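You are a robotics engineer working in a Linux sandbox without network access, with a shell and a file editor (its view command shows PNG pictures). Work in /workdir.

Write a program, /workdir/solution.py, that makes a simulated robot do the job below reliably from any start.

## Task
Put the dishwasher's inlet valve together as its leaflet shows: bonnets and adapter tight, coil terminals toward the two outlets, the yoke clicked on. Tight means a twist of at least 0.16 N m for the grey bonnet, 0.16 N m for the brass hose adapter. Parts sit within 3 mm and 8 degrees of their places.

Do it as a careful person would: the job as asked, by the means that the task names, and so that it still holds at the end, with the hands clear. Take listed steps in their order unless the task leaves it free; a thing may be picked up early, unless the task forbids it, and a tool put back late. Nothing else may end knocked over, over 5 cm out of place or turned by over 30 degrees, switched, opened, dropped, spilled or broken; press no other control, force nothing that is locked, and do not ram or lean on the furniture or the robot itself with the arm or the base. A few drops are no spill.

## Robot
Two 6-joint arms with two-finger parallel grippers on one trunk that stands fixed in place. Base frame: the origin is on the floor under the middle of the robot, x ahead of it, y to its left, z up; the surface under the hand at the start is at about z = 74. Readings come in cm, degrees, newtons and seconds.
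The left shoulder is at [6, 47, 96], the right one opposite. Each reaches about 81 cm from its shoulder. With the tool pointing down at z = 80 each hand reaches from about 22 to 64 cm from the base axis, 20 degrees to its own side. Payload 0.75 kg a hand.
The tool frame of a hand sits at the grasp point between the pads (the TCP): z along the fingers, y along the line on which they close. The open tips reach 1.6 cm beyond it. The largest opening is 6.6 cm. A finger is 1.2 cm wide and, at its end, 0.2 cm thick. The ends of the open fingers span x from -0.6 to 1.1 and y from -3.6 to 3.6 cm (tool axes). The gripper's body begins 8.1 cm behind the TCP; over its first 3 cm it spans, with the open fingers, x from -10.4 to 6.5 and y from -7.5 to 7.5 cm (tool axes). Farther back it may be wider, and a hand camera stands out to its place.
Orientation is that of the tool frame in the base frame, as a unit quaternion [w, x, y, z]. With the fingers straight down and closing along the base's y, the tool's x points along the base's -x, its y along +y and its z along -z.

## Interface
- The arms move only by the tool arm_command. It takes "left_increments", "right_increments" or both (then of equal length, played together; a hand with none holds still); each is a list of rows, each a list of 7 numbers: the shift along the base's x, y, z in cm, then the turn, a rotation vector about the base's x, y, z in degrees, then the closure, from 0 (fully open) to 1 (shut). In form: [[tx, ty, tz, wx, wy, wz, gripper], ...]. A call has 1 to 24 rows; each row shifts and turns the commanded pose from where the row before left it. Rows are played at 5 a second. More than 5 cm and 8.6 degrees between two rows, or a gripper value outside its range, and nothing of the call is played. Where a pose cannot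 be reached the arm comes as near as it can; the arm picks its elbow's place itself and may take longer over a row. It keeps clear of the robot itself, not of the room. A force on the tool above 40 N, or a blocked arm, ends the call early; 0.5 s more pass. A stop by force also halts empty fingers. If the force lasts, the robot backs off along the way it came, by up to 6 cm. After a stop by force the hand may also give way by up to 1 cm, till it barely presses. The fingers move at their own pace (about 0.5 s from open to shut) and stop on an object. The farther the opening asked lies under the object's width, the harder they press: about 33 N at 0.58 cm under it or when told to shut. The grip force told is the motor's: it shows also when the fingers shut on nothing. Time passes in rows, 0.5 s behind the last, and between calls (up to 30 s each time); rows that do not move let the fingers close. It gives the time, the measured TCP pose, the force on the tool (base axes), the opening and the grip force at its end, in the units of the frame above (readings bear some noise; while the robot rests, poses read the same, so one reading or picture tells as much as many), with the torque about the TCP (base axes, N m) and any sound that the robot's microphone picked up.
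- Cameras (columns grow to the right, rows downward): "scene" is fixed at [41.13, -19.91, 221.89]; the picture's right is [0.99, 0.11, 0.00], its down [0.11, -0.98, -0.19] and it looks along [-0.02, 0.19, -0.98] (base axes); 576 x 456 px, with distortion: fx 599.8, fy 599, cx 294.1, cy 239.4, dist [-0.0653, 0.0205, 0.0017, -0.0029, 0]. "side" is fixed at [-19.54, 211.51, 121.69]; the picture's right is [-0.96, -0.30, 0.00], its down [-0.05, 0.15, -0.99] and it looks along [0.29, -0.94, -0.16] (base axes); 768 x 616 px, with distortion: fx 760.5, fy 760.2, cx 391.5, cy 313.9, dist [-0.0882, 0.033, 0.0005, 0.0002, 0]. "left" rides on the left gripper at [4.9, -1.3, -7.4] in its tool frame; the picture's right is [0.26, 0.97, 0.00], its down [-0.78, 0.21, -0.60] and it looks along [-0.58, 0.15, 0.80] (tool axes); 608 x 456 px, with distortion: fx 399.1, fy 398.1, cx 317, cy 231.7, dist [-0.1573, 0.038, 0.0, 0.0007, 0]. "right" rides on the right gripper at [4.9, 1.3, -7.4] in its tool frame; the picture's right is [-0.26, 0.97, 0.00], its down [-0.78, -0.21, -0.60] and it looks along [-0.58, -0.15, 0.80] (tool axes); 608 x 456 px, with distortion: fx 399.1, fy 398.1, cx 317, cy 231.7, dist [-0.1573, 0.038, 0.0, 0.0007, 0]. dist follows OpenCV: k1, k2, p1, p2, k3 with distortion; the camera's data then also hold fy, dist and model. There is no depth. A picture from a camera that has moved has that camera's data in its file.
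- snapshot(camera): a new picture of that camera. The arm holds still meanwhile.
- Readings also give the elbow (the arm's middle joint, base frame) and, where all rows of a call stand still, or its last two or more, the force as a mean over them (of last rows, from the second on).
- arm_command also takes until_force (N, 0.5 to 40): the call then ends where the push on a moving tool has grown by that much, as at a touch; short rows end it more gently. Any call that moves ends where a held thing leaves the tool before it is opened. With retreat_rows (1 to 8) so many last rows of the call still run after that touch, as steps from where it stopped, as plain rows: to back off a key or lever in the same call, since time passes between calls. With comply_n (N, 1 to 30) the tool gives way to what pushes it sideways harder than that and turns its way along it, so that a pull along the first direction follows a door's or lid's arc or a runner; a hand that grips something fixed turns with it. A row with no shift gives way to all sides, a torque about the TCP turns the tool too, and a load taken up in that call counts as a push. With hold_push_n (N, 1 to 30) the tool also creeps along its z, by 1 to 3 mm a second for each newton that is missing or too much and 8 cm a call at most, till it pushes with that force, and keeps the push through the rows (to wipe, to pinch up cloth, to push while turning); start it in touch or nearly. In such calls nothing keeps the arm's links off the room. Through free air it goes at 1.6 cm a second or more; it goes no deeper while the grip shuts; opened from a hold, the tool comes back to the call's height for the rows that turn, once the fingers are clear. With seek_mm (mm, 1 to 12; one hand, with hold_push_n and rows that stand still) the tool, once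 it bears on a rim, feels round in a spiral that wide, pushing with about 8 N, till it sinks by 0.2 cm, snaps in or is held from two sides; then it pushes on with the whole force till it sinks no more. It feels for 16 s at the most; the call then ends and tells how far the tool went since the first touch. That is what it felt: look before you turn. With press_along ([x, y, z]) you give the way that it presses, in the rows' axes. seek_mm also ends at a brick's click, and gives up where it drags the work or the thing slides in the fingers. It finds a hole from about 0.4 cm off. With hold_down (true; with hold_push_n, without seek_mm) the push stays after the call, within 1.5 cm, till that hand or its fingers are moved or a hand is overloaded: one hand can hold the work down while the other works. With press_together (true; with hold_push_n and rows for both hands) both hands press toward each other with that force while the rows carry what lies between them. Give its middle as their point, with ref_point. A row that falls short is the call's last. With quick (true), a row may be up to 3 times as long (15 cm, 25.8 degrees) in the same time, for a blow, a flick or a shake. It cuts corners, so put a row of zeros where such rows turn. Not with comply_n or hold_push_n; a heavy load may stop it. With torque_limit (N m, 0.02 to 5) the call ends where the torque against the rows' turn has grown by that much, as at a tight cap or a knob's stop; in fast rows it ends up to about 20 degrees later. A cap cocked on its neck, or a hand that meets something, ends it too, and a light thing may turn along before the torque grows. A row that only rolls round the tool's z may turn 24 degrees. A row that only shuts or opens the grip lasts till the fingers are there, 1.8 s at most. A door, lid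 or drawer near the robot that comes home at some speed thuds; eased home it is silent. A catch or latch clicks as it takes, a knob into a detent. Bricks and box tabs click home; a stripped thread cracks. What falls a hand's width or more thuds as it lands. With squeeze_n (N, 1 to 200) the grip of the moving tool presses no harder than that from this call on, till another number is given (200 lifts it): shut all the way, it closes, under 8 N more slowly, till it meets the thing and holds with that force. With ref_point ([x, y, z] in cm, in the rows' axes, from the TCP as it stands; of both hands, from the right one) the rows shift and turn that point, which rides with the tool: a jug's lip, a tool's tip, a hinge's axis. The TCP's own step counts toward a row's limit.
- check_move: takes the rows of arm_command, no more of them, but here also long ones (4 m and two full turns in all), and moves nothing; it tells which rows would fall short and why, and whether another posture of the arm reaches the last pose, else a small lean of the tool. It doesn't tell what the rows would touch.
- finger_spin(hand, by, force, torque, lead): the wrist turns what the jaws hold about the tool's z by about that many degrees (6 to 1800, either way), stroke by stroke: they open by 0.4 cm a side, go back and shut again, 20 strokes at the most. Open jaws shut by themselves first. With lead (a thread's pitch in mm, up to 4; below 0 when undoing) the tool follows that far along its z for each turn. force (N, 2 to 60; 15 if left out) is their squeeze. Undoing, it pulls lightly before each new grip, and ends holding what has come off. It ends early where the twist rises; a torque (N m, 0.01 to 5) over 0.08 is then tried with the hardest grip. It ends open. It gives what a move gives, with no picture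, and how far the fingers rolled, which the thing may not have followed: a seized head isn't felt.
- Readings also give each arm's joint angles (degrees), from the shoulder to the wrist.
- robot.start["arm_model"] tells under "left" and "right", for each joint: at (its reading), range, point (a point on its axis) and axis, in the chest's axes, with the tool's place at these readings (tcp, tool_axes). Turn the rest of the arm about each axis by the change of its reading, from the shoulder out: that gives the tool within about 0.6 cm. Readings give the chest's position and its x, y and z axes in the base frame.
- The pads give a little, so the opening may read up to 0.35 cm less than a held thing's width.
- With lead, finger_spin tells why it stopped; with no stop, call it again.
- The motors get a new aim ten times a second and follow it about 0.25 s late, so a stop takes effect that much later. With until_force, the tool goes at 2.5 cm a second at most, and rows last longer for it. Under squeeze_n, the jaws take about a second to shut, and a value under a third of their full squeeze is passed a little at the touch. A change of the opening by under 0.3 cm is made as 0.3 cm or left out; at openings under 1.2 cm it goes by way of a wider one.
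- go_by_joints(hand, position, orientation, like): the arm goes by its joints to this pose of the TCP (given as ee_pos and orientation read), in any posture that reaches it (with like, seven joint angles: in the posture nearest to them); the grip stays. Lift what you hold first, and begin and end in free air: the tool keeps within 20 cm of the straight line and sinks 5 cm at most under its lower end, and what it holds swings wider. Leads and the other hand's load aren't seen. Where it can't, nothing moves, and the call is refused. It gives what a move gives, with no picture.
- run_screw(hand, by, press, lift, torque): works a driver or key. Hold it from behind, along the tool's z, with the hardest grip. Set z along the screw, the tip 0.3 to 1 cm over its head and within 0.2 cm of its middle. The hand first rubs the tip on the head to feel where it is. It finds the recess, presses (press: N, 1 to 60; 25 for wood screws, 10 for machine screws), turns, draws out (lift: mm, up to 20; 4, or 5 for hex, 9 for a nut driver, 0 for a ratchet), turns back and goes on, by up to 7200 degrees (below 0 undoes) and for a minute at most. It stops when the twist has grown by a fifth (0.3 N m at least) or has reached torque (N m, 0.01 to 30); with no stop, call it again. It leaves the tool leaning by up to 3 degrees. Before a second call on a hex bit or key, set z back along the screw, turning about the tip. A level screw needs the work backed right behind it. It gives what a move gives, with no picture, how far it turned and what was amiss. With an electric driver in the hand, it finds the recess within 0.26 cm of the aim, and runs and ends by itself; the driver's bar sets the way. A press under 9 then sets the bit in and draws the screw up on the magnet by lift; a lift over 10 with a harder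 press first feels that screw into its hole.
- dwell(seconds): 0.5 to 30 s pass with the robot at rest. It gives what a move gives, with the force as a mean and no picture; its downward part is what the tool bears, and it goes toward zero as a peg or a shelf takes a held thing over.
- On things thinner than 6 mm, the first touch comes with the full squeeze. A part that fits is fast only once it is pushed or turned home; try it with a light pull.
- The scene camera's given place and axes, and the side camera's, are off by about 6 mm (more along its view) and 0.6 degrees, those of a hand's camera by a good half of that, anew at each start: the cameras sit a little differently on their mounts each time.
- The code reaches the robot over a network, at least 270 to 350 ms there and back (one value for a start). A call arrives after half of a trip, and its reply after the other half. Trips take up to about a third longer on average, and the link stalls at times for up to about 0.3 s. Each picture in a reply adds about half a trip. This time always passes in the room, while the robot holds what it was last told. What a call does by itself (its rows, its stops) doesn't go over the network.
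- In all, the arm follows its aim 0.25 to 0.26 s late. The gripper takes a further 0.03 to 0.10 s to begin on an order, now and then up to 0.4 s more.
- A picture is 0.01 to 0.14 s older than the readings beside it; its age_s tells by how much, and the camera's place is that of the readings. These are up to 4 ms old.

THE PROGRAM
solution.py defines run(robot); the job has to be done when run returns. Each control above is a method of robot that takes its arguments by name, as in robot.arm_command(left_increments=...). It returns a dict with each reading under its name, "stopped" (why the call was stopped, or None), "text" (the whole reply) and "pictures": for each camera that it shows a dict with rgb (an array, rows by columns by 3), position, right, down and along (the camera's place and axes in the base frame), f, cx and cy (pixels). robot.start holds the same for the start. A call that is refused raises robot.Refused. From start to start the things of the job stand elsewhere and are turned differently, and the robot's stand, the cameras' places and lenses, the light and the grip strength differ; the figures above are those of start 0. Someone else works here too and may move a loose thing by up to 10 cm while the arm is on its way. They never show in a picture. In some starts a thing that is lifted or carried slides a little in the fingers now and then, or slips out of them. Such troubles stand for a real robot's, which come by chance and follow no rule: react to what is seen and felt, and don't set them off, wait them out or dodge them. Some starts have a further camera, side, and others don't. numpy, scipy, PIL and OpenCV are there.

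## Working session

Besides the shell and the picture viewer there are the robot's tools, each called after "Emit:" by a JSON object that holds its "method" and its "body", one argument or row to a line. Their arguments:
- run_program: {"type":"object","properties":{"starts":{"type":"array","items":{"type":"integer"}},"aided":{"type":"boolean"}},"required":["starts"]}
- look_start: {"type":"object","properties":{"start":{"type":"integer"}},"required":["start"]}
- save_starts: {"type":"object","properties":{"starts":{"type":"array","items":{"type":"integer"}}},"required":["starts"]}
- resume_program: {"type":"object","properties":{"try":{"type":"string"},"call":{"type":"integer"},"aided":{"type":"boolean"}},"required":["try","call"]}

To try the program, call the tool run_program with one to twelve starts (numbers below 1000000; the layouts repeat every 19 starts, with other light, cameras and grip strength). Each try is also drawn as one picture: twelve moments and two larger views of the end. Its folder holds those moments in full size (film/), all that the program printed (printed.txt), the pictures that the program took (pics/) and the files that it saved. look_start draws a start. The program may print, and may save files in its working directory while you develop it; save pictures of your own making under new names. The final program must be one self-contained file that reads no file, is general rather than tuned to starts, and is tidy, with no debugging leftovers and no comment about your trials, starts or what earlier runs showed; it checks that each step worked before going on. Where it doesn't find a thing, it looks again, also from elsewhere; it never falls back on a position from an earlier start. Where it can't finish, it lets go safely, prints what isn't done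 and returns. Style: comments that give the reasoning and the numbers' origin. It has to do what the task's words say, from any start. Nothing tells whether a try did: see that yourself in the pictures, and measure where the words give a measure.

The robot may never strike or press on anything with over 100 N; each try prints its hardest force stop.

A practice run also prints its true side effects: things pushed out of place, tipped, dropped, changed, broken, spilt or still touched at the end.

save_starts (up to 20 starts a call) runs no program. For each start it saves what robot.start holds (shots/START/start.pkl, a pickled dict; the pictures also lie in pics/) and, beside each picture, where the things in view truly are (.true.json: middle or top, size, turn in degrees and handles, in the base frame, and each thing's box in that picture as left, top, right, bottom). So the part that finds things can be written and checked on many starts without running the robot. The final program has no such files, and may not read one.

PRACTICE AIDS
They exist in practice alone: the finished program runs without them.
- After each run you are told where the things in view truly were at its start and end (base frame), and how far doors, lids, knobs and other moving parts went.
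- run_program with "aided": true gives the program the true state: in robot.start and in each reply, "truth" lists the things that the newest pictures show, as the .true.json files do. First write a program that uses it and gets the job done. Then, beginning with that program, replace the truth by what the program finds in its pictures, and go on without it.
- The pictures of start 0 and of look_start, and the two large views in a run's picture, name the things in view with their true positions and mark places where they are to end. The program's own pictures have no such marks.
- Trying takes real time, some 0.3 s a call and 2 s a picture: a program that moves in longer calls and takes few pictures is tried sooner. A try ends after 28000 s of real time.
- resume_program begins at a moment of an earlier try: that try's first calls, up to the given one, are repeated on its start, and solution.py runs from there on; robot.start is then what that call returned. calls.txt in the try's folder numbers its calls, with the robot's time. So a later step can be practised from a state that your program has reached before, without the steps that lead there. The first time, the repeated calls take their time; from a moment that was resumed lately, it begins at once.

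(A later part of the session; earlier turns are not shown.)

```bash
cd /workdir; cat src/i_plan.py
```

```text
# ----------------------------------------------------------------------------
# Choosing grasps and places to set things down
# ----------------------------------------------------------------------------
GAP = 1.2  # the open fingers are this much wider than the part
PLUMB_REACH = (31.0, 55.0)  # from a shoulder, with the fingers straight down and the elbow well bent
FOOTPRINT = np.array([(-6.2, -4.8), (6.2, 7.4)])  # of the body with its outlets
HAND_CORNERS = np.array([(x, y, high[2]) for low, high in HAND_BOXES for x in (low[0], high[0])
                         for y in (low[1], high[1])])


class Grasps:
    """All the ways to take one kind of part, as tool poses in the part's frame (but for its like turns)."""

    def __init__(self, kind):
        rows = []
        for number, (point, axis, width) in enumerate(kind.grips):
            closing = np.eye(4) if axis is None else pose(rotation=swing(Y, axis))
            for depth, pitch, flip in itertools.product((0.6, 0.35, 0.1), range(-180, 180, 15), (0, 180)):
                if flip and len(kind.spins) > 1:
                    continue
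                # What is to be screwed is held on the roll axis; the rest in the middle of the fingertips.
                across = 0.05 if kind.screws and pitch == 0 else 0.33
                tool = pose(point) @ closing @ turn(pitch * Y) @ DOWN @ turn(flip * Z) @ shift(-across, 0, depth - TIP)
                if kind.shape.distance(apply(tool, hand_points(width + 0.3))).min() > 0.03:
                    fits = number == 0 and abs(pitch) <= (0 if kind.screws else 45)
                    rows.append((tool, width, fits, 40 * (0.6 - depth) + 4 * number))
        self.tools, self.widths, self.fits, self.costs = map(np.array, zip(*rows))


grasps_of = functools.lru_cache(maxsize=None)(Grasps)


def pose_cost(arm, tools, widths, rise=6.0):
    """How awkward each of a stack of tool poses is; infinite where the arm or the table rules it out."""
    joints = arm.tool.joints_for(tools)
    room = np.minimum(joint_room(joints), joint_room(arm.tool.joints_for(shift(z=rise) @ tools)))
    up = tools[..., 2, :]
    tips = (up[..., 3] + TIP * up[..., 2] + np.minimum(-0.12 * up[..., 0], 0.86 * up[..., 0])
            - np.abs(up[..., 1]) * ((widths + GAP) / 2 + 0.23))
    body = up[..., 3] + (up[..., :3] @ HAND_CORNERS.T).min(-1)
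    tilt = np.degrees(np.arccos(np.clip(-up[..., 2], -1, 1)))
    # The pads turn a part that they don't meet squarely, so the closing axis should be level.
    cost = (tilt + 150 * np.abs(up[..., 1]) + 150 / (room.clip(min=0) + 2)
            + 0.04 * np.abs(joints[..., 5]) + 0.1 * np.abs(joints[..., 3]))
    return np.where((room > 1.5) & (tips > TABLE + 0.1) & (body > TABLE + 0.6) & (tilt < 60), cost, np.inf)


def beside_body(places, points):
    """How far each point is from the body's footprint, for each of a stack of its poses."""
    local = (points[:, :2] - places[..., None, :2, 3]) @ places[..., :2, :2]
    return np.linalg.norm(local - local.clip(*FOOTPRINT), axis=-1)


class Planner:
    def __init__(self, bench):
        self.bench, self.body = bench, bench.body
        self.reserved = np.zeros((0, 4, 4))  # poses that the body is going to pass
        self.setbacks = 0  # since the last step that was done
        self.random = np.random.default_rng(0)
        # The table is convex, so it is there wherever things stood around.
        self.table = ConvexHull(np.concatenate([apply(thing.pose, thing.kind.points)[:, :2] for thing in bench.present]))

    def on_table(self, points):
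        """How far within the known table each point lies."""
        return -(points[..., :2] @ self.table.equations[:, :2].T + self.table.equations[:, 2]).max(-1)

    def screw_room(self, arm, places):
        """For a pose of the body, or a stack, how far its three threads are within where a hand can screw."""
        axes = (places @ np.transpose([(*at, 0, 1) for at in (INLET, *SEATS)])).swapaxes(-1, -2)[..., :3]
        reach = np.linalg.norm((axes - arm.shoulder)[..., :2], axis=-1)
        # The camera mount swings 11.5 cm wide of the axis, 15.5 cm over the table.
        aloft = self.bench.frontier(axes.reshape(-1, 3) + (11.5, 0, 15.5)).reshape(reach.shape) - 1
        return np.min([reach - PLUMB_REACH[0], PLUMB_REACH[1] - reach, aloft], axis=(0, -1))

    @property
    def worker(self):
        """The arm that does the screwing."""
        return max(self.bench.arms.values(), key=lambda arm: self.screw_room(arm, self.body.pose))

    @property
    def body_is_handy(self):
        return self.screw_room(self.worker, self.body.pose) > 0

    def shuffled(self, costs):
        """What has failed again and again is better tried another way."""
        return costs + self.random.uniform(0, 15 * max(self.setbacks - 1, 0), costs.shape)

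    def hand_fits(self, tool, width, part, margin):
        """Whether the open hand can come straight down to a pose without touching anything but the part."""
        points = apply(tool, hand_points(round(float(width), 1)))
        return self.bench.gap(np.concatenate([points + height * Z for height in (0, 0.8, 1.8, 3)]), [part]) > margin

    def pick_options(self, arm, part):
        """A function that gives, for the index of a grasp, its cheapest turn that is clear: (cost, tool in the part)."""
        grasps = grasps_of(part.kind)
        tools = part.kind.spins[:, None] @ grasps.tools
        costs = self.shuffled(pose_cost(arm, part.pose @ tools, grasps.widths) + grasps.costs)

        @functools.lru_cache(maxsize=None)
        def best(index):
            width = grasps.widths[index] + GAP
            for margin, extra in ((0.8, 0), (0.2, 25)):
                for spin, in cheapest(costs[:, index]):
                    tool = part.pose @ tools[spin, index]
                    raised = apply(inv(part.pose) @ shift(z=1.5) @ tool, hand_points(round(float(width), 1)))
                    if part.shape.distance(raised).min() > 0.2 and self.hand_fits(tool, width, part, margin):
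                        return costs[spin, index] + extra, tools[spin, index]
            return np.inf, None

        return costs.min(0), best

    def fit_option(self, arm, seat, part, grasp, width):
        """The best way to bring a part, held by a grasp, into its seat: (cost, its turn in the body)."""
        if seat.kind.screws and (angle_between(grasp[:3, 2], -Z) > 5 or norm(grasp[:2, 3]) > 0.45):
            return np.inf, None
        tools = self.body.pose @ shift(*seat.at, seat.free) @ part.kind.spins @ grasp
        costs = pose_cost(arm, tools, width, seat.gates[0] - seat.free + STROKE)
        if seat.kind.screws:
            # Screwing starts at the far end of the hand's roll.
            costs += np.where(arm is self.worker, 0.5 * np.abs(arm.tool.joints_for(tools)[:, 5] + 150), np.inf)
        for margin, extra in ((0.6, 0), (0.1, 10)):
            for spin, in cheapest(costs):
                # The fingertips may come to rest on a rim a little early.
                if self.hand_fits(shift(z=0.3) @ tools[spin], width + GAP, part, margin):
                    return costs[spin] + extra, part.kind.spins[spin]
        return np.inf, None

    def elbow_room(self, spots, part):
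        """How far each spot on the table is from all else."""
        points = np.c_[spots, np.full(len(spots), TABLE + 0.25)]
        others = [(thing.shape, thing.pose) for thing in self.bench.present if thing is not part]
        return np.min([self.bench.frontier(points) - 3, *beside_body(self.reserved, points) - 2,
                       *(shape.distance(apply(inv(place), points + height * Z))
                         for shape, place in others for height in (0, 1))], 0)

    def spots(self, part):
        """Free spots on the table, and the cost of working from each."""
        spots = PLAN[::8, ::8, :2].reshape(-1, 2)
        spots = spots[self.on_table(spots) > 1]
        room = self.elbow_room(spots, part) - part.kind.radius
        reach = np.linalg.norm(spots - self.worker.shoulder[:2], axis=1)
        costs = (10 * (reach - PLUMB_REACH[1] + 1).clip(min=0) + 5 * (PLUMB_REACH[0] + 3 - reach).clip(min=0)
                 + 12 * (5 - room).clip(min=0) + 0.7 * np.linalg.norm(spots - part.middle[:2], axis=1))
        return spots[room > 0.7], costs[room > 0.7]

    def place_option(self, arm, part, grasp, width, spots, spot_costs):
        """The most useful way to set down a part held by a grasp: (cost, pose to let go in, pose it comes to rest in)."""
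        kind, stances = part.kind, []
        for (rest, moves), spin in itertools.product(kind.rests, kind.spins[::max(len(kind.spins) // 2, 1)]):
            rest = rest @ spin
            for lean in {0} if moves else {0, kind.lean, -kind.lean}:
                stance = kind.standing(turn(lean * (rest @ grasp)[:3, 1]) @ pose(rotation=rest[:3, :3]))
                if (stance @ grasp)[2, 2] < -0.5 and abs((stance @ grasp)[2, 1]) < 0.2:
                    stances.append((stance, rest, 300 * moves + abs(lean), moves == 1))
        near = np.flatnonzero(np.linalg.norm(spots - arm.shoulder[:2], axis=1) < 72)
        near = near[np.argsort(spot_costs[near] + 2 * np.linalg.norm(spots[near] - arm.shoulder[:2], axis=1).clip(min=55))]
        near = near[:60]
        if not stances or not len(near):
            return np.inf, None, None
        frames = np.array([shift(*spot, TABLE) for spot in spots[near]])[:, None] @ RESTRICTOR.spins
        homeward = self.worker.shoulder[:2] - spots[near]
        costs = []
        for stance, _, cost, lying in stances:
            # A lying part is righted by a hand that leans in from its top, so that should face the shoulder.
            top = (frames @ stance)[..., :2, 2]
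            facing = np.sum(top * homeward[:, None], -1) / np.linalg.norm(homeward, axis=1)[:, None]
            costs.append(pose_cost(arm, shift(z=0.2) @ frames @ stance @ grasp, width, 4.0) + cost
                         + spot_costs[near, None] + 100 * lying * (1 - facing))
        costs = np.array(costs)
        for index, spot, yaw in cheapest(costs, 300):
            stance, rest = (frames[spot, yaw] @ each for each in stances[index][:2])
            if self.hand_fits(stance @ grasp, width + GAP, part, 0.8):
                return costs[index, spot, yaw], stance, rest
        return np.inf, None, None

    def direct(self, parts, seat):
        """The best grasp from which one of the parts goes straight into the seat: (cost, arm, part, grasp, width)."""
        choice, grasps = (np.inf,), grasps_of(seat.kind)
        for arm, part in itertools.product(self.bench.arms.values(), parts):
            bounds, best = self.pick_options(arm, part)
            for index, in cheapest(np.where(grasps.fits, bounds, np.inf)):
                if bounds[index] < choice[0]:
                    cost = self.fit_option(arm, seat, part, grasps.tools[index], grasps.widths[index])[0]
                    if cost + bounds[index] < choice[0]:
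                        choice = min(choice, (cost + best(index)[0], arm, part, best(index)[1], grasps.widths[index]),
                                     key=lambda option: option[0])
        return choice

    def relay(self, parts):
        """The best grasp for moving one of the parts to a handier place or onto its foot; returns as `direct`."""
        choice = (np.inf,)
        for part in parts:
            grasps, spots = grasps_of(part.kind), self.spots(part)
            for arm in self.bench.arms.values():
                bounds, best = self.pick_options(arm, part)
                for index, in cheapest(bounds):
                    if bounds[index] < choice[0] and best(index)[0] < choice[0]:
                        cost = self.place_option(arm, part, grasps.tools[index], grasps.widths[index], *spots)[0]
                        choice = min(choice, (cost + best(index)[0], arm, part, best(index)[1], grasps.widths[index]),
                                     key=lambda option: option[0])
        return choice

    def body_move(self, handle):
        """The cheapest way to slide the body to where it can be worked on, gripping it by `handle`.

        Returns the arm, the grasp on the handle, its width, the body's poses on the way, and the parts in the way.
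        """
        start, pivot = self.body.pose, pose(apply(self.body.pose, (*INLET, 0)))
        moves = np.array([(x, y, 0, 0, 0, yaw) for x in np.arange(-21, 22, 1.5) for y in np.arange(-21, 22, 1.5)
                          for yaw in range(-90, 91, 15)])
        ends = pivot @ np.array([step(move) for move in moves]) @ inv(pivot) @ start
        room = np.max([self.screw_room(arm, ends) for arm in self.bench.arms.values()], 0)
        corners = np.array([(x, y, 0, 1) for x in FOOTPRINT[:, 0] for y in FOOTPRINT[:, 1]])
        corners = (ends @ corners.T).swapaxes(1, 2)[..., :3]
        overhang = -self.on_table(corners).min(1)
        fit = (room > 1) & (overhang < 2) & (self.bench.frontier(corners.reshape(-1, 3)).reshape(-1, 4).min(1) > 2)
        moves, room, overhang = moves[fit], room[fit], overhang[fit]
        paths = np.reshape([step(share * move) for move in moves for share in np.linspace(0.15, 1, 6)], (-1, 6, 4, 4))
        paths = pivot @ paths @ inv(pivot) @ start
        costs = (np.linalg.norm(moves[:, :2], axis=1) + 0.1 * np.abs(moves[:, 5])
                 + 8 * (3.5 - room).clip(min=0) + 4 * overhang.clip(min=0))
        blocked = {}
        for thing in self.bench.present:
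            if thing.parent is None and thing is not self.body:
                gaps = beside_body(paths, apply(thing.pose, thing.kind.points[::5])).min(2)
                blocked[thing] = (gaps.min(1) < 0.5) | (gaps[:, -1] < 1.5)
                # Only the job's own parts may be moved out of the way.
                costs += np.where(blocked[thing], 30 if thing.kind.grips else np.inf, 3 * (3 - gaps[:, -1]).clip(min=0))
        grasps, holds = grasps_of(handle.kind), []
        for arm in self.bench.arms.values():
            bounds, best = self.pick_options(arm, handle)
            holds += [(*best(index), arm, grasps.widths[index]) for index, in cheapest(bounds, 25)]
        holds = sorted((hold for hold in holds if hold[1] is not None), key=lambda hold: hold[0])
        for index, in cheapest(self.shuffled(costs)):
            for _, grasp, arm, width in holds:
                tools = paths[index] @ inv(start) @ handle.pose @ grasp
                if np.isfinite(pose_cost(arm, tools, width)).all() and all(
                        self.bench.frontier(apply(tool, HAND_POINTS)).min() > 1 for tool in tools):
                    return arm, grasp, width, paths[index], [thing for thing in blocked if blocked[thing][index]]
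        raise NoWay("there is no place to work on the valve body")
```

```bash
cd /workdir; cat src/j_job.py src/k_run.py
```

```text
# ----------------------------------------------------------------------------
# Handling parts
# ----------------------------------------------------------------------------
PITCH = 0.2   # of both threads
TWIST = 0.22  # N m: the 0.16 that is asked for, and twice the scatter of the torque reading


class Hands:
    """The single motions of the job."""

    def __init__(self, bench, planner):
        self.bench, self.body, self.planner = bench, bench.body, planner

    def descend(self, arm, goal, gate, tolerance, *focus):
        """Takes aim `gate` cm over the pose that `goal` gives, checks by eye, and comes down to it in one stroke."""
        for attempt in range(6):
            arm.aim(shift(z=gate) @ goal(), tolerance * (1 + attempt / 5))
            self.bench.look(arm, *focus)
            miss = (shift(z=gate) @ goal() - arm.pose)[:3, 3]
            if norm(miss[:2]) < tolerance * (1.5 + attempt / 4) and abs(miss[2]) < 0.3:
                break
        arm.stroke(gate - miss[2])
        return arm.pose[2, 3] - goal()[2, 3]

    def gate(self, tool, width, held=None):
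        """The least height over a pose at which a hand that is still a little off touches nothing."""
        points = hand_points(round(float(width), 1))
        if held is not None:
            points = np.r_[points, apply(held.local, held.kind.points[::3])]
        points = apply(tool, points)
        return next((height for height in np.arange(0.8, 5, 0.4) if self.bench.gap(points + height * Z, [held]) > 0.7), 5)

    def grip(self, arm, part, grasp, width, squeeze):
        """Closes the fingers on a part, with the tool at `grasp` in the part's frame."""
        focus = [self.body, part] if part.parent is self.body else [part]

        def goal():
            return shift(z=0.1) @ part.pose @ grasp  # the arm settles by 1 mm as the fingers shut

        self.bench.park(busy=arm)
        gate = self.gate(goal(), width)
        self.bench.travel(arm, shift(z=gate + STROKE) @ goal())
        arm.open(width + GAP)
        self.bench.look(arm, *focus)
        if self.descend(arm, goal, gate, 0.1, *focus) > 0.4:
            raise Trouble(f"the fingers didn't get down to the {part.kind.name}")
        arm.shut(squeeze)
        if not -0.45 < arm.width - width < 0.25:
            raise Trouble(f"the fingers didn't close squarely on the {part.kind.name}")

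    def take(self, arm, part, grasp, width):
        self.grip(arm, part, grasp, width, part.kind.squeeze)
        if part.kind.round:
            # A round part's own turn is arbitrary: from here on its y is the closing axis, as in the grasps.
            part.local = part.local @ turn((heading(grasp[:3, 1]) - 90) * Z)
        arm.sounds = ""
        part.attach(arm.tool)
        part.loosen((0.06, 0.3, 0.05, 2, 1, 2))
        arm.held = part
        self.centre_in_hand(arm, part, apply(grasp, PAD) * (0, 0, 1))

    def centre_in_hand(self, arm, part, point):
        """The pads have centred the part between them and squared it up."""
        closing = part.local[1, :3]
        axis = np.round(closing) if abs(closing).max() > 0.9 else closing
        squared = pose(rotation=swing(part.local[:3, :3] @ axis, Y))
        pivot = apply(part.local, point)
        centred = pose(pivot * (1, 0, 1)) @ squared @ pose(-pivot) @ part.local
        information = np.zeros((6, 6))
        information[:3, :3] = np.outer(axis, axis) / 0.02 ** 2
        information[3:, 3:] = (np.eye(3) - np.outer(axis, axis)) / 0.7 ** 2
        self.bench.belief.update(part, arm.tool, centred, information)

    def let_go(self, arm):
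        """Opens the fingers a little and draws them up. What they held stays where it is."""
        if arm.held:
            arm.held.attach(None)
        arm.held = None
        arm.open(arm.width + GAP)
        arm.lift(4.0)

    def set_down(self, arm):
        """Puts the held part on the table, in the handiest place and stance that its grasp allows."""
        part, width = arm.held, arm.width + 0.1
        _, stance, rest = self.planner.place_option(arm, part, inv(part.local), width, *self.planner.spots(part))
        if stance is None:
            raise NoWay(f"there is no room for the {part.kind.name}")

        def goal():
            return shift(z=-0.05) @ stance @ inv(part.local)

        gate = self.gate(goal(), width, part)
        self.bench.travel(arm, shift(z=gate + STROKE) @ goal())
        self.bench.look(arm, part)
        self.descend(arm, goal, gate, 0.2, part)
        moved = (part.pose - stance)[:2, 3]
        self.let_go(arm)
        if not part.lost:
            part.put(shift(*moved) @ rest, 0.4 + 0.04 * angle_between(stance[:3, 2], rest[:3, 2]))
            self.bench.face(arm, part.middle)
            self.bench.look(arm, part)

    def slide_body(self, arm, handle, grasp, width, place):
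        self.grip(arm, handle, grasp, width, 200)
        hold = inv(self.body.pose) @ arm.pose
        # A hair's lift keeps the arm's sag from pressing the body onto the table.
        arm.slide(shift(z=0.2) @ place @ hold, 0.5)
        place = arm.pose @ inv(hold)
        self.body.put(shift(*place[:2, 3], TABLE) @ turn(heading(place[:3, 0]) * Z), 1.0)
        self.let_go(arm)
        self.bench.face(arm, self.body.middle, 22)
        self.bench.look(arm, self.body)

    def insert(self, arm, seat, spin):
        """Brings the held part into its seat, down to where it can be let go."""
        part, body = arm.held, self.body

        def tool_at(height):
            return body.pose @ shift(*seat.at, height) @ spin @ inv(part.local)

        self.bench.travel(arm, tool_at(seat.gates[0] + STROKE))
        self.bench.look(arm, body, part)
        for gate, end in zip(seat.gates, [*seat.gates[1:], seat.free]):
            if self.descend(arm, lambda: tool_at(end), gate - end, 0.035 if end == seat.free else 0.1, body, part) > 1:
                break
        # A part that strikes a rim may shove the body, or slide up between the fingers.
        body.loosen(body.rest_sigma(0.05, body.local))
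        part.loosen(part.slack())
        self.bench.look(arm, body, part)
        if part.pose[2, 3] - body.pose[2, 3] > (seat.free + 0.5 if seat.kind.screws else seat.mouth - 0.15):
            raise Trouble(f"the {part.kind.name} didn't enter its seat")

    def roll(self, arm, seat, idle, pull):
        """Turns the gripped part as far as the hand can roll, or till it is tight. Returns the twist reached.

        Pressing down lets friction on the mat hold the body against the twist, up to about 0.3 N m; beyond that
        the body turns along, which spares the thread. `idle` gathers the torques read while the thread runs
        free, which are mostly the wrist's own friction.
        """
        twists = []
        while (room := JOINT_HIGH[5] - 10 - arm.joints[5]) > 8 and len(twists) < 5:
            axis, start = joint_frames(arm.shoulder, arm.joints)[-1][:3, 2], arm.joints[5]
            # The last turn before the seat goes in short calls, so that the body isn't swung far.
            free_run = 0 if twists else (seat.free - seat.home) / PITCH * 360 - 70 - seat.turned
            count = int(np.clip(min(room, free_run) / 4, 2, 21))
            rows = [np.r_[pull / 3, 0, 0, 0]] * 3 + [np.r_[0, 0, 0, 4 * axis]] * count
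            stopped = arm.play(rows, hold_push_n=seat.kind.screws[2], torque_limit=0.12 if count > 2 else 0.5)
            reading, pull = float(arm.torque @ -axis), 0 * pull
            twist = reading - np.median(idle or [0.12])
            seat.turned += arm.joints[5] - start
            if twist > TWIST and twists:
                return twist
            if stopped or twist > 0.08:
                twists.append(twist)
            else:
                twists.clear()
                idle.append(reading)
        return np.mean(twists[-3:]) if len(twists) > 3 else 0.0

    def screw_grasp(self, arm, part):
        """The grasp on the roll axis, with the hand rolled as far back as it goes."""
        height, width, _ = part.kind.screws
        upright = pose(apply(part.pose, (0, 0, height))) @ DOWN @ shift(0, 0, 0.6 - TIP)
        back = JOINT_LOW[5] + 10 - arm.tool.joints_for(upright)[5]
        return inv(part.pose) @ upright @ turn(back * Z), width

    def screw(self, seat):
        arm, part, idle = self.planner.worker, seat.part, []
        # The press bends the arm outward by about 4 mm at each stroke, and the body would creep away with it.
        station = part.middle - 0.4 * toward(heading(part.middle - arm.shoulder))
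        for _ in range(12):
            if arm.closure < 1:
                self.grip(arm, part, *self.screw_grasp(arm, part), 200)
            else:
                arm.shut(200)
            turned, pull = seat.turned, (station - part.middle) * (1, 1, 0)
            twist = self.roll(arm, seat, idle, unit(pull) * min(norm(pull), 1.0))
            sunk = min(PITCH * (seat.turned - turned) / 360, part.local[2, 3] - seat.home)
            part.local = shift(z=-sunk) @ part.local
            part.loosen((0, 0, 0.05, 0, 0, 0))
            self.body.loosen(np.multiply((0.25, 0.25, 0, 0, 0, 1.5), 3 if twist else 1), part.middle)
            self.let_go(arm)
            self.bench.look(arm, self.body, part)
            if twist > 0.2:
                return
        raise Trouble(f"the {part.kind.name} doesn't get tight")

    def click(self, seat):
        """Presses the yoke down, harder and harder, till its catches click."""
        arm = self.planner.worker
        if arm.closure < 1:
            _, arm, *hold = self.planner.direct([seat.part], seat)
            self.grip(arm, *hold, 200)

        def clicked():
            return "snap" in arm.sounds or "click" in arm.sounds

        for press in (12, 21, 30):
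            if not clicked():
                arm.play([np.zeros(6)] * 12, hold_push_n=press, press_along=[0, 0, -1])
        if not clicked():
            arm.play([np.r_[0, 0, -0.15, 0, 0, 0]] * 20, until_force=38)
        self.let_go(arm)
        self.body.loosen((0.25, 0.25, 0, 0, 0, 1.5))
        self.bench.look(arm, self.body, seat.part)
        if not clicked():
            raise Trouble("the yoke didn't click")


# ----------------------------------------------------------------------------
# The job: one action at a time, each chosen by how things stand
# ----------------------------------------------------------------------------
PATIENCE = 12  # setbacks in one step, after which the job is given up


class Job:
    def __init__(self, bench):
        self.bench, self.body = bench, bench.body
        self.finder, self.planner = Finder(bench), Planner(bench)
        self.hands = Hands(bench, self.planner)
        self.steps = leaflet_steps()
        self.missing = set()  # lost things that were searched for in vain
        self.attempts = 0     # to insert the held part from its present grasp

    @property
    def undone(self):
        return [seat for seat in self.steps if not seat.done]

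    def advance(self, seat):
        bench = self.bench
        spares = [thing for thing in bench.things
                  if thing.kind is seat.kind and not any(other.part is thing for other in self.steps)]
        lost = [thing for thing in bench.things if thing.lost and thing not in self.missing]
        if self.body.lost:
            self.relocate(self.body, seat)
        elif bench.carrier:
            self.deliver(bench.carrier, seat)
        elif lost:
            self.relocate(lost[0], seat)
        elif not self.planner.body_is_handy:
            self.move_body()
        elif seat.part:
            self.finish(seat)
        elif all(part.lost for part in spares):
            self.missing -= set(spares)
            raise Trouble(f"the {seat.kind.name} is nowhere to be seen")
        else:
            parts = [part for part in spares if not part.lost]
            choice = self.planner.direct(parts, seat)
            self.fetch(choice if choice[0] < np.inf else self.planner.relay(parts))

    def fetch(self, choice):
        cost, *hold = choice
        if cost == np.inf:
            raise NoWay("no hand can take the next part")
        self.attempts = 0
        self.hands.take(*hold)
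        hold[0].lift(2.0)

    def deliver(self, arm, seat):
        """Puts the held part into its seat, or else down."""
        part, spin = arm.held, None
        part.lost = self.bench.check(Shot(arm), part) is False
        if part.kind is seat.kind and not part.lost and self.attempts < 3 and self.planner.body_is_handy:
            spin = self.planner.fit_option(arm, seat, part, inv(part.local), arm.width + 0.1)[1]
        if spin is None:
            self.planner.setbacks += 0.3
            return self.hands.set_down(arm)
        self.attempts += 1
        self.hands.insert(arm, seat, spin)
        plumb = angle_between(arm.pose[:3, 2], -Z) < 4 and norm((arm.pose - part.pose)[:2, 3]) < 0.45
        if plumb and arm is self.planner.worker and (seat.kind.screws or seat.kind is YOKE):
            arm.held = None
            seat.take_in(part, self.body)
            return self.finish(seat)
        self.hands.let_go(arm)
        seat.take_in(part, self.body)
        self.bench.look(arm, self.body, part)

    def finish(self, seat):
        """Makes a part fast in its seat, or makes sure that it sits there well; if it doesn't, it is fitted anew."""
        if seat.kind.screws:
            self.hands.screw(seat)
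        elif seat.kind is YOKE:
            self.hands.click(seat)
        elif not (seat.holds_its_part() or self.inspect(seat.part) and seat.holds_its_part()):
            seat.part = None
            raise Trouble(f"the {seat.kind.name} doesn't sit well")
        seat.done, self.planner.setbacks = True, 0

    def inspect(self, part):
        """Looks at a part in the valve from two new sides. False if it is missed and never seen."""
        found = []
        for _ in range(2):
            shot = self.finder.shoot(part.middle, 18)
            self.bench.check(shot, self.body)
            found.append(self.bench.check(shot, part))
        return True in found or False not in found

    def relocate(self, thing, next_seat):
        """Looks for a lost thing: in its seat if it may be there, else all over the table."""
        seat = next((seat for seat in self.steps if seat.part is thing), None)
        over_seat = norm((thing.middle - apply(self.body.pose, (*next_seat.at, 0)))[:2]) < 1
        if not seat and thing.kind is next_seat.kind and not next_seat.part and over_seat:
            seat = next_seat
            seat.take_in(thing, self.body)
        if seat and self.inspect(thing):
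            thing.lost = False
            return
        thing.lost = True
        if self.finder.search(thing):
            if seat:
                seat.part, seat.done = None, False
        elif seat:
            thing.lost = False
        elif thing is self.body:
            raise Trouble("the valve body is nowhere to be seen")
        else:
            self.missing.add(thing)

    def move_body(self):
        """Slides the body to where a hand can screw on it, or first takes a part out of its way."""
        handle = next((seat.part for seat in self.steps if seat.kind is ADAPTER and seat.part), self.body)
        arm, grasp, width, path, in_the_way = self.planner.body_move(handle)
        self.planner.reserved = path
        if in_the_way:
            self.fetch(self.planner.relay(in_the_way))
        else:
            self.hands.slide_body(arm, handle, grasp, width, path[-1])
            self.planner.reserved = path[:0]
            self.planner.setbacks += 0.3

    def recover(self):
        """Gets the hands clear of whatever they were at; a held part stays in the fingers."""
        for arm in self.bench.arms.values():
            if not arm.held and arm.closure == 1:
                arm.open(arm.width + GAP)
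            if self.bench.clearance(arm.pose, arm.width, arm.held) < 2.5:
                arm.lift(4.0)
                arm.go_by_joints(arm.pose)

    def leave(self):
        if self.bench.carrier:
            self.hands.set_down(self.bench.carrier)
        self.bench.park()


def attempt(robot, action):
    """Runs an action. True if it went as planned; otherwise what went wrong is printed."""
    try:
        action()
    except (Trouble, robot.Refused) as trouble:
        print(f"Setback: {trouble}.")
        return False
    return True


def surveyed_bench(robot):
    """The bench with its things found, or None. A survey that doesn't hold together is begun afresh."""
    for _ in range(3):
        bench = Bench(robot)
        if attempt(robot, Finder(bench).survey):
            return bench
        attempt(robot, bench.park)
    return None


def run(robot):
    bench = surveyed_bench(robot)
    if bench is None:
        print("Not done: nothing is assembled, as the valve body and its leaflet weren't made out.")
        return
    job = Job(bench)
    while job.undone and job.planner.setbacks < PATIENCE:
        if not attempt(robot, lambda: job.advance(job.undone[0])):
            job.planner.setbacks += 1
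            attempt(robot, job.recover)
    attempt(robot, job.leave)
    if job.undone:
        print("Not done:", ", ".join(seat.kind.name for seat in job.undone))
    else:
        print("The valve is put together.")
```

```bash
cd /workdir; ls runs | tail -14; ls runs/036_start4 | head -30; grep -n -E "^(==|!!)|to grip|gripped|set down|relocat|slid" runs/036_start4/log.txt | cut -c1-170 | head -70
```

```text
034_start8
035_start0
036_start1
036_start11
036_start15
036_start17
036_start2
036_start3
036_start4
036_start5
036_start6
036_start7
036_start8
036_start9
calls.txt
film
film.png
log.txt
pics
printed.txt
solution.py
15: [96] to grip strainer left at [38.94 19.91 75.04] tilt 0 pitch 0
20: [105] gripped strainer left tilt 0 pitch 0 w 1.83/1.92 at [39.27 19.81 76.69] q [-39.  33. 102.   3.  46.  -7.]
22: [107] to set down
28: [116] set down [49.03 24.72 83.77]
29: [116] to grip plunger left at [39.79 10.97 76.  ] tilt 0 pitch 0
34: [124] gripped plunger left tilt 0 pitch 0 w 1.09/1.19 at [39.87 10.82 77.39] q [-47.  42.  83.   3.  56.  -7.]
36: [126] to set down
42: [136] set down [31.53  3.75 84.63]
43: [136] to grip valve body left at [52.63  9.13 76.65] tilt 15 pitch 15
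48: [145] gripped valve body left tilt 15 pitch 15 w 2.44/2.66 at [56.73  8.73 79.14] q [-36.  61.  43.  -2.  62.  12.]
50: [151] slid body [37.97 14.91 74.  ] wanted [37.79 15.27 74.  ] yaw off 0
51: [151] to grip restrictor left at [56.1  20.28 74.7 ] tilt 0 pitch 0
56: [160] gripped restrictor left tilt 1 pitch 0 w 1.83/1.9 at [56.1  20.32 76.29] q [-28.  58.  53.   2.  70.  -3.]
82:== [187] t=508 done restrictor [-0.01  5.4   2.62] true [-0.05  5.36  3.3 ] t0 y-50 body[39.3, 15.5] -95.0
83: [187] to grip strainer left at [51.1  23.98 75.04] tilt 0 pitch 0
88: [195] gripped strainer left tilt 0 pitch 0 w 1.83/1.92 at [51.24 24.04 76.66] q [-27.  45.  79.   2.  56.  -2.]
102:== [208] t=559 done strainer [0.01 5.4  3.93] true [-0.05  5.36  4.9 ] t0 y19 body[39.3, 15.5] -95.0
103: [208] to grip adapter right at [48.68 -1.69 75.93] tilt 15 pitch 15
108: [218] gripped adapter right tilt 15 pitch 15 w 3.23/3.44 at [48.59 -1.71 76.53] q [46. 60. 49.  4. 55. -1.]
110: [220] to set down
116: [230] set down [32.81 -7.61 85.25]
117: [230] to grip adapter right at [34.65 -6.36 75.93] tilt 0 pitch 0
122: [238] gripped adapter right tilt 1 pitch 0 w 3.21/3.44 at [34.43 -6.66 76.28] q [53. 44. 80.  5. 56.  6.]
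124: [240] to set down
130: [252] set down [32.87 -7.42 85.24]
131: [252] to grip adapter right at [35.1  -6.02 75.93] tilt 0 pitch 0
136: [262] gripped adapter right tilt 1 pitch 0 w 3.32/3.44 at [34.95 -5.79 76.65] q [54. 45. 78.  5. 56. -9.]
138: [264] to set down
144: [275] set down [32.86 -7.43 85.17]
145: [275] to grip adapter right at [35.15 -5.93 75.93] tilt 0 pitch 0
150: [283] gripped adapter right tilt 0 pitch 0 w 3.32/3.44 at [35.2  -5.92 76.59] q [53. 45. 77.  5. 57.  6.]
152: [285] to set down
158: [297] set down [32.99 -7.59 85.21]
159: [297] to grip adapter right at [35.07 -6.11 75.93] tilt 0 pitch 0
164: [306] gripped adapter right tilt 0 pitch 0 w 3.32/3.44 at [34.99 -6.05 76.48] q [53. 45. 78.  5. 56.  6.]
166: [308] to set down
172: [320] set down [32.86 -7.47 85.25]
173: [320] to grip adapter right at [35.09 -6.06 75.93] tilt 0 pitch 0
178: [329] gripped adapter right tilt 1 pitch 0 w 3.32/3.44 at [35.   -5.9  76.61] q [53. 45. 78.  5. 56.  6.]
180: [331] to set down
186: [343] set down [32.94 -7.54 85.25]
187: [343] to grip adapter right at [35.12 -6.08 75.93] tilt 0 pitch 0
192: [351] gripped adapter right tilt 1 pitch 0 w 3.32/3.44 at [35.19 -6.07 76.49] q [53. 45. 78.  5. 56. 36.]
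194: [353] to set down
200: [364] set down [32.72 -7.53 85.27]
201: [364] to grip adapter right at [34.91 -6.05 75.93] tilt 0 pitch 0
206: [372] gripped adapter right tilt 0 pitch 0 w 3.3/3.44 at [34.74 -6.16 76.42] q [53. 45. 79.  5. 56. 36.]
208: [374] to set down
214: [385] set down [32.73 -7.73 85.23]
215: [385] to grip adapter right at [35.05 -6.1  75.93] tilt 0 pitch 0
220: [393] gripped adapter right tilt 1 pitch 0 w 3.23/3.44 at [34.88 -6.17 76.36] q [54. 46. 77.  4. 58. 52.]
222: [395] to set down
228: [406] set down [32.95 -7.94 85.15]
229: [406] to grip adapter right at [35.06 -6.08 75.93] tilt 0 pitch 0
234: [414] gripped adapter right tilt 0 pitch 0 w 3.25/3.44 at [34.95 -6.   76.58] q [53. 45. 78.  5. 56. 36.]
236: [416] to set down
242: [427] set down [32.82 -7.47 85.3 ]
243: [427] to grip adapter right at [35.   -6.08 75.93] tilt 0 pitch 0
248: [435] gripped adapter right tilt 0 pitch 0 w 3.3/3.44 at [35.08 -6.16 76.65] q [53. 45. 78.  5. 57. 81.]
250: [437] to set down
256: [448] set down [32.77 -7.6  85.16]
257: [448] to grip adapter right at [34.91 -5.99 75.93] tilt 0 pitch 0
262: [456] gripped adapter right tilt 0 pitch 0 w 3.25/3.44 at [34.76 -6.04 76.44] q [ 54.  45.  79.   5.  56. -39.]
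264: [458] to set down
270: [471] set down [32.92 -7.59 85.13]
271: [471] to grip adapter right at [35.1  -5.94 75.93] tilt 0 pitch 0
276: [479] gripped adapter right tilt 0 pitch 0 w 3.28/3.44 at [34.95 -6.15 76.45] q [53. 45. 79.  5. 56. -9.]
278: [481] to set down
284: [494] set down [32.89 -7.46 85.31]
285: [494] to grip adapter right at [35.04 -6.01 75.92] tilt 0 pitch 0
```

```bash
cd /workdir; grep -n -B12 -A6 "couldn't follow" runs/036_start1/log.txt | cut -c1-260 | head -70; head -5 runs/036_start1/calls.txt | cut -c1-300
```

```text
367-  [581] aimed [-0.4  0.4  0.1]
368-  [582] valve body True s0.90v0.48 d [-0.   0.1  0. ] err[-1.9  2.7  0.3] tilt 0/0
369-  [582] bonnet True s0.66v1.14 d [0.  0.  0.2] err[-0.9  3.7 -1.1] tilt 0/0
370-  [584] down 4.8 [-0.5  0.7 -0.4] F [ 1.2 -0.6  3. ]
371- [585] gripped bonnet left tilt 0 pitch 0 w 1.78/1.91 at [31.45  8.74 80.38] q [ -56.   34.   91.   -2.   55. -158.]
372-  [586] roll 85  z 80.35 F [-1.   0.8 16.5] T 0.06 w 1.78 [([32.8, 5.2, 76.5], -92.0), ([31.5, 8.3, 79.6], 35.0)]
373-  [587] roll 7  z 80.35 F [ 2.6 -3.  16.6] T 0.12 w 1.78 [([32.8, 5.2, 76.5], -92.0), ([31.5, 8.3, 79.6], 28.0)]
374-  [588] roll 8  z 80.35 F [ 2.7 -3.1 15.2] T 0.16 w 1.78 [([32.8, 5.2, 76.5], -92.0), ([31.5, 8.3, 79.6], 19.0)]
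375-  [589] roll 8  z 80.35 F [ 1.  -3.  17.3] T 0.09 w 1.78 [([32.8, 5.3, 76.5], -92.0), ([31.5, 8.3, 79.6], 11.0)]
376-  [590] roll 8  z 80.35 F [-0.1 -3.  16.4] T 0.19 w 1.78 [([32.8, 5.3, 76.5], -92.0), ([31.5, 8.3, 79.6], 3.0)]
377-  [591] roll 7  z 80.35 F [ 1.5 -2.5 15.8] T 0.27 w 1.78 [([32.8, 5.3, 76.5], -92.0), ([31.5, 8.3, 79.6], -4.0)]
378-  [592] roll 8  z 80.36 F [-0.3 -0.8 15.8] T 0.39 w 1.78 [([32.8, 5.3, 76.5], -92.0), ([31.5, 8.3, 79.6], -12.0)]
379:!! [594] Setback: the left arm couldn't follow its rows.
380- [596] to grip bonnet left at [31.51  8.67 79.58] tilt 0 pitch 0
381-  [600] valve body True s0.91v0.54 d [-0.5  3.1 -0. ] err[-1.4  2.8  0.3] tilt 0/0
382-  [600] bonnet True s0.65v1.17 d [ 0.1 -0.2 -0.6] err[-0.9  3.9 -0.3] tilt 0/0
383-  [603] aimed [-0.2  0.  -0.3]
384-  [604] valve body True s0.91v0.49 d [-0.   0.1  0. ] err[-1.3  2.8  0.3] tilt 0/0
385-  [604] bonnet True s0.68v1.15 d [ 0. -0.  0.] err[-0.9  3.9 -0.3] tilt 0/0
--
473-  [725] valve body True s0.81v0.68 d [-0. -0.  0.] err[-1.1  3.4  0.4] tilt 0/0
474-  [725] bonnet True s0.74v1.14 d [-0.  0. -0.] err[-2.1  4.2 -1.1] tilt 0/0
475-  [727] down 4.8 [-0.9  0.6  1. ] F [ 0.2 -0.6  2.1]
476- [728] gripped bonnet left tilt 0 pitch 0 w 1.78/1.91 at [30.22  2.6  80.53] q [ -61.   42.   76.   -2.   62. -158.]
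477-  [729] roll 85  z 80.41 F [-1.3  2.2 15.1] T 0.09 w 1.78 [([32.3, 4.7, 76.5], -102.0), ([30.4, 2.1, 79.6], 99.0)]
478-  [730] roll 8  z 80.40 F [-0.5 -1.  16.6] T 0.15 w 1.78 [([32.3, 4.7, 76.5], -102.0), ([30.4, 2.1, 79.6], 91.0)]
479-  [731] roll 8  z 80.40 F [-0.3 -0.4 17.1] T 0.12 w 1.78 [([32.3, 4.7, 76.5], -103.0), ([30.4, 2.1, 79.6], 83.0)]
480-  [732] roll 8  z 80.39 F [ 0.7 -2.4 16.1] T 0.12 w 1.78 [([32.3, 4.7, 76.5], -103.0), ([30.4, 2.1, 79.6], 75.0)]
481-  [733] roll 8  z 80.39 F [ 1.8 -3.6 17.5] T 0.16 w 1.78 [([32.3, 4.7, 76.5], -103.0), ([30.4, 2.1, 79.6], 67.0)]
482-  [734] roll 7  z 80.38 F [-1.1 -0.3 13.8] T 0.27 w 1.78 [([32.3, 4.7, 76.5], -103.0), ([30.4, 2.1, 79.6], 60.0)]
483-  [735] roll 8  z 80.34 F [ 2.4 -3.3 17.9] T 0.33 w 1.78 [([32.3, 4.7, 76.5], -103.0), ([30.4, 2.1, 79.6], 54.0)]
484-  [736] roll 8  z 80.33 F [ 2.2 -5.3 17.1] T 0.37 w 1.78 [([32.3, 4.7, 76.5], -103.0), ([30.4, 2.1, 79.6], 46.0)]
485:!! [738] Setback: the left arm couldn't follow its rows.
486- [740] to grip bonnet left at [30.29  2.51 79.58] tilt 0 pitch 0
487-  [744] valve body True s0.81v0.83 d [-1.2  0.4  0. ] err[-1.4  3.8  0.4] tilt 0/0
488-  [744] bonnet True s0.66v1.17 d [ 0.2 -0.1 -0.5] err[-2.6  3.8 -0.2] tilt 0/0
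489-  [747] aimed [ 0.2  0.1 -0.5]
490-  [748] valve body True s0.85v0.69 d [ 0.1 -0.1  0. ] err[-1.2  3.6  0.4] tilt 0/0
491-  [748] bonnet True s0.69v1.15 d [ 0.1 -0.  -0.3] err[-2.5  3.8 -0.5] tilt 0/0
492-  [750] down 4.8 [-0.1  1.1 -0.8] F [ 0.4 -0.7  7. ]
493- [751] gripped bonnet left tilt 0 pitch 0 w 1.78/1.91 at [30.14  2.67 80.32] q [ -61.   41.   77.   -2.   62. -157.]
494-  [752] roll 7  z 80.31 F [ 1.2 -1.6 16.3] T 0.16 w 1.78 [([32.5, 4.5, 76.5], -106.0), ([30.4, 2.0, 79.6], 43.0)]
495-  [753] roll 8  z 80.30 F [ 0.9 -2.6 15. ] T 0.24 w 1.73 [([32.5, 4.5, 76.5], -106.0), ([30.4, 2.0, 79.6], 43.0)]
496-  [754] roll 8  z 80.32 F [-0.9  0.3 14.4] T 0.33 w 1.73 [([32.6, 4.4, 76.5], -107.0), ([30.4, 1.9, 79.6], 40.0)]
497-  [755] roll 8  z 80.32 F [-2.8  2.1 14.8] T 0.34 w 1.73 [([32.9, 4.1, 76.5], -113.0), ([30.4, 1.9, 79.6], 33.0)]
498-  [756] roll 7  z 80.35 F [ 3.  -6.1 14.7] T 0.40 w 1.73 [([33.2, 3.6, 76.5], -120.0), ([30.5, 1.7, 79.6], 25.0)]
499-  [757] roll 8  z 80.36 F [-1.  -3.4 14.5] T 0.46 w 1.73 [([33.4, 3.1, 76.6], -129.0), ([30.4, 1.6, 79.6], 17.0)]
500:!! [759] Setback: the left arm couldn't follow its rows.
501- [761] to grip bonnet left at [30.15  2.58 79.58] tilt 0 pitch 0
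502-  [764] valve body False s0.07v1.57 s0.08v1.57 d [0. 0. 0.] err[-9.1 18.6  0.4] tilt 0/0
503-!! [764] Setback: the valve body isn't where it should be.
504- [764] to relocate valve body [32.18  5.16 76.69]
505- [768] find valve body True [32.94  3.63 76.65] err[-1.6  3.3  0. ] tilt 0/0
506- [768] relocated valve body lost=False [32.94  3.63 76.65] err[-1.6  3.3  0. ] tilt 0/0
507- [768] to grip bonnet left at [29.94  2.3  79.55] tilt 0 pitch 0
508-  [771] valve body True s0.90v0.66 d [-0.1  0.1  0. ] err[-1.7  3.4  0. ] tilt 0/0
509-  [771] bonnet True s0.60v1.16 s0.57v1.17 d [ 0.  -0.1 -0.7] err[-1.7  4.  -0.7] tilt 0/0
510-  [774] aimed [-0.3 -0.6  0.2]
511-  [775] valve body True s0.86v0.71 d [-0. -0.  0.] err[-1.7  3.3  0. ] tilt 0/0
512-  [775] bonnet True s0.65v1.15 d [-0.  -0.  -0.2] err[-1.7  4.  -0.9] tilt 0/0
513-  [777] down 4.8 [-0.3  0.   1.6] F [ 0.3 -1.5  2.4]
514- [778] gripped bonnet left tilt 0 pitch 0 w 1.78/1.91 at [29.9   2.31 80.49] q [ -61.   42.   76.   -2.   62. -159.]
515-  [779] roll 8  z 80.41 F [-0.6 -1.2 15.5] T 0.13 w 1.73 [([33.0, 3.3, 76.5], -131.0), ([30.1, 1.9, 79.6], 15.0)]
516-  [780] roll 8  z 80.36 F [-0.2 -1.7 14. ] T 0.36 w 1.73 [([33.1, 3.1, 76.5], -133.0), ([30.1, 1.8, 79.6], 13.0)]
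517-  [781] roll 8  z 80.36 F [ 1.7 -3.3 15.4] T 0.41 w 1.73 [([33.3, 2.4, 76.5], -140.0), ([30.2, 1.5, 79.6], 6.0)]
518:!! [783] Setback: the left arm couldn't follow its rows.
519- [785] to grip bonnet left at [29.93  2.3  79.55] tilt 0 pitch 0
520-  [788] valve body True s0.48v0.90 s0.48v0.91 d [ 1.8 -8.4  0. ] err[-1.9  3.9  0. ] tilt 0/0
521-  [788] bonnet True s0.53v1.17 s0.51v1.15 d [ 0.2 -0.1 -0.4] err[-1.6  3.6 -0.5] tilt 0/0
522-  [792] aimed [0.4 0.4 1. ]
1 2.1 s go_by_joints
2 4.1 s go_by_joints
3 7.1 s arm_command
4 7.5 s snapshot
5 10.3 s arm_command
```

```bash
cd /workdir; cat > solution.py <<'E'
def run(robot):
    print(robot.start['text'])
E
grep -n -E "^(==|!!)|to grip|gripped|set down|relocat|slid|STOP|<" runs/036_start2/log.txt | cut -c1-170 | sed -n '/\[69[0-9]\]\|\[7[0-9][0-9]\]/,$p' | head -50
```

```text
467:== [693] t=2084 done bonnet [3.01 0.04 2.52] true [3.04 0.01 5.6 ] t0 y84 body[47.1, 17.9] 70.0
468: [693] to grip blue coil left at [34.08 13.81 75.49] tilt 0 pitch 0
473: [702] gripped blue coil left tilt 0 pitch 0 w 3.52/3.62 at [34.32 13.72 77.22] q [-48.  34.  98.  -4.  47. 159.]
490:== [724] t=2176 done blue coil [-3.02  0.04  4.73] true [-2.98 -0.69  6.1 ] t0 y1 body[47.1, 17.9] 70.0
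491: [724] to grip orange coil right at [55.48  0.27 75.5 ] tilt 45 pitch 45
496: [737] gripped orange coil right tilt 45 pitch 45 w 3.52/3.62 at [55.14  0.37 76.83] q [  50.   67.   45.  -44.   45. -106.]
498: [739] to set down
499:   <740> stopped in row 7 (right hand): the held thing left the tool; the commanded pose is now the measured one
500:!! [740] Setback: the orange coil slipped out of the fingers.
501: [741] to relocate orange coil [47.42  3.05 80.9 ]
503: [748] relocated orange coil lost=False [52.88 -0.29 75.81] err[16.4  3.  -3.9] tilt 90/90
504: [748] to grip orange coil left at [52.88 -0.29 75.81] tilt 30 pitch 90
509: [762] gripped orange coil left tilt 29 pitch 90 w 2.96/3.0 at [50.45 -0.05 76.58] q [-52.  65.  43.  23.  55. -62.]
511: [764] to set down
517: [775] set down [35.52  3.29 85.09]
518: [775] to grip orange coil left at [36.74  3.81 75.82] tilt 0 pitch 90
523: [785] gripped orange coil left tilt 0 pitch 90 w 2.92/3.0 at [35.12  3.92 76.87] q [-54.  48.  72.  -4.  60. -54.]
525: [787] to set down
531: [798] set down [35.13  5.01 84.95]
532: [798] to grip orange coil right at [37.13  3.93 75.82] tilt 45 pitch 90
539: [817] gripped orange coil right tilt 45 pitch 90 w 2.92/3.0 at [36.49  4.58 76.4 ] q [44. 62. 57. 54. 64. 81.]
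541: [819] to set down
547: [830] set down [33.37  2.43 85.16]
548: [830] to grip orange coil right at [37.11  4.07 75.81] tilt 45 pitch 90
555: [844] gripped orange coil right tilt 45 pitch 90 w 2.92/3.0 at [36.93  4.71 76.39] q [49. 49. 84. 75. 29. 82.]
557: [846] to set down
563:   <861> stopped in row 16 (right hand): the force on the tool passed its limit at 40 N (the readings are from after th
564:!! [861] Setback: the right arm was stopped: stopped in row 16 (right hand): the force on the tool passed its limit at 40 N (the readings are from after the stop); th
566: [864] to set down
569: [873] set down [32.62  3.92 79.31]
570: [873] to relocate orange coil [33.03  4.04 75.83]
572: [879] relocated orange coil lost=False [33.01  3.93 75.8 ] err[-2.1  2.9 -0. ] tilt 90/90
573: [879] to grip orange coil right at [33.01  3.93 75.8 ] tilt 0 pitch 90
578: [892] gripped orange coil right tilt 1 pitch 90 w 2.92/3.0 at [33.66  1.89 76.7 ] q [ 58.  56.  56.   2.  69. 132.]
580: [894] to set down
586: [908] set down [29.22 -2.49 85.47]
587: [908] to grip orange coil left at [31.1   0.07 75.81] tilt 0 pitch 90
592: [919] gripped orange coil left tilt 1 pitch 90 w 2.92/3.0 at [31.82  1.58 77.08] q [-59.  48.  71.  -4.  62.  61.]
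594: [921] to set down
600: [934] set down [29.3   1.63 84.96]
601: [934] to grip orange coil right at [31.08 -0.16 75.82] tilt 45 pitch 90
606: [945] gripped orange coil right tilt 45 pitch 90 w 2.96/3.0 at [30.7   0.31 76.78] q [45. 48. 85. 63. 55. 67.]
608: [947] to set down
614: [958] set down [31.29  2.66 85.36]
615: [958] to grip orange coil left at [35.    4.04 76.46] tilt 0 pitch 90
620: [967] gripped orange coil left tilt 0 pitch 90 w 3.52/3.62 at [34.74  4.3  76.93] q [-55.  47.  74.  -4.  60.   6.]
622: [969] to set down
628: [980] set down [33.08  5.44 85.43]
629: [980] to grip orange coil left at [35.02  4.   76.46] tilt 1 pitch 90
636: [994] gripped orange coil left tilt 0 pitch 90 w 3.52/3.62 at [34.89  4.25 76.72] q [-55.  47.  74.  -3.  59.   4.]
```

Emit:
{"method": "resume_program", "body": {
  "try": "036_start1",
  "call": 594
}}

```text
start 1: the program ran to its end; ended at 1781 s after 0 calls; force stops 0; side effects: bonnet1 is still touched; picture: runs/037_start1/film.png
truly, at the start (base frame, cm): inlet valve body middle [45.2, 4.0, 76.5], turned -90.0 degrees; red diaphragm middle [36.8, 15.9, 74.8], turned 122.0 degrees; steel plunger middle [47.2, 28.7, 76.0], turned -24.0 degrees; blue coil middle [50.6, -23.0, 75.5], turned -48.0 degrees; red diaphragm middle [56.0, -0.1, 74.8], turned -59.0 degrees; steel plunger middle [41.3, 15.7, 76.0], turned 27.0 degrees; orange coil middle [40.8, -8.3, 75.5], turned 179.0 degrees; green flow restrictor middle [55.1, 7.6, 74.6], turned 70.0 degrees; yellow strainer middle [48.8, 13.6, 75.0], turned 41.0 degrees; grey bonnet middle [48.8, -10.3, 75.7], turned 103.0 degrees; grey bonnet middle [28.7, 12.7, 75.7], turned 83.0 degrees; black yoke middle [32.2, -7.8, 75.0], turned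 -32.0 degrees; brass hose adapter middle [55.4, -13.6, 75.9], turned 1.0 degrees; plunger block middle [50.5, 22.0, 74.8], turned -64.0 degrees; brown starter box inner wall middle [41.1, -31.8, 74.1], turned to 0.0 degrees (shut 90.0, open 0.0); brown starter box wall top middle [41.1, -34.3, 74.1], turned to -0.0 degrees (shut 90.0, open 0.0)
truly, at the end (base frame, cm): inlet valve body middle [32.8, 5.6, 76.5], turned -93.0 degrees; red diaphragm middle [31.7, 8.6, 77.6], turned 84.0 degrees; steel plunger middle [31.7, 8.6, 79.6], turned -76.0 degrees; blue coil middle [50.6, -23.0, 75.5], turned -48.0 degrees; red diaphragm middle [31.3, 2.6, 77.6], turned -94.0 degrees; steel plunger middle [31.3, 2.6, 79.6], turned 0.0 degrees; orange coil middle [40.8, -8.3, 75.5], turned 179.0 degrees; green flow restrictor middle [36.8, 5.3, 77.2], turned 66.0 degrees; yellow strainer middle [36.8, 5.3, 78.9], turned 22.0 degrees; grey bonnet middle [48.8, -10.3, 75.7], turned 103.0 degrees; grey bonnet middle [31.7, 8.6, 79.6], turned -13.0 degrees; black yoke middle [32.2, -7.8, 75.0], turned -32.0 degrees; brass hose adapter middle [36.9, 5.3, 79.9], turned 168.0 degrees; plunger block middle [50.5, 22.0, 74.8], turned -64.0 degrees; brown starter box right side middle [29.7, -46.3, 74.1], turned to 0.0 degrees (shut 90.0, open 0.0); brown starter box right back ear middle [29.7, -55.7, 74.1], turned to 0.0 degrees (shut 90.0, open 0.0)
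truly, parts that move: brown starter box inner wall turns from 90 (shut) to 0 (open) degrees: 0 at the start, 0 to 0 on the way, 0 at the end; brown starter box wall top turns from 90 (shut) to 0 (open) degrees: -0 at the start, -0 to -0 on the way, -0 at the end; brown starter box front wall turns from 90 (shut) to 0 (open) degrees: -0 at the start, -0 to -0 on the way, -0 at the end; brown starter box right side turns from 90 (shut) to 0 (open) degrees: 0 at the start, 0 to 0 on the way, 0 at the end; brown starter box right back ear turns from 90 (shut) to 0 (open) degrees: 0 at the start, 0 to 0 on the way, 0 at the end; brown starter box right front ear turns from 90 (shut) to 0 (open) degrees: -0 at the start, -0 to -0 on the way, -0 at the end; brown starter box left front ear turns from 90 (shut) to 0 (open) degrees: -0 at the start, -0 to -0 on the way, -0 at the end
t: 1781.2
left_ee_pos: [31.61, 8.25, 80.32]
left_orientation: [0.0, 0.242, 0.97, -0.016]
left_force: [0.2, 0.3, 7.0]
left_wrist_torque: [0.1, 0.06, -0.04]
left_gripper_width: 2.97
left_grip_force: 0.1
left_joint angles: [56.0, 33.6, 0.0, 91.8, 1.7, 53.4, 26.9]
left_elbow: [18.11, 29.09, 117.71]
right_ee_pos: [32.43, -49.95, 102.51]
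right_orientation: [0.027, 0.011, 0.998, 0.049]
right_force: [-0.8, 0.4, 0.2]
right_wrist_torque: [-0.01, 0.02, -0.02]
right_gripper_width: 3.0
right_grip_force: 0.0
right_joint angles: [-10.9, -18.6, 0.0, 116.2, 6.2, 80.5, -10.6]
right_elbow: [2.18, -46.28, 126.3]
chest position: [0.0, 0.01, 96.01]
chest axes: [[1.0, 0.0, 0.0], [0.0, 1.0, 0.0], [0.0, 0.0, 1.0]]
```

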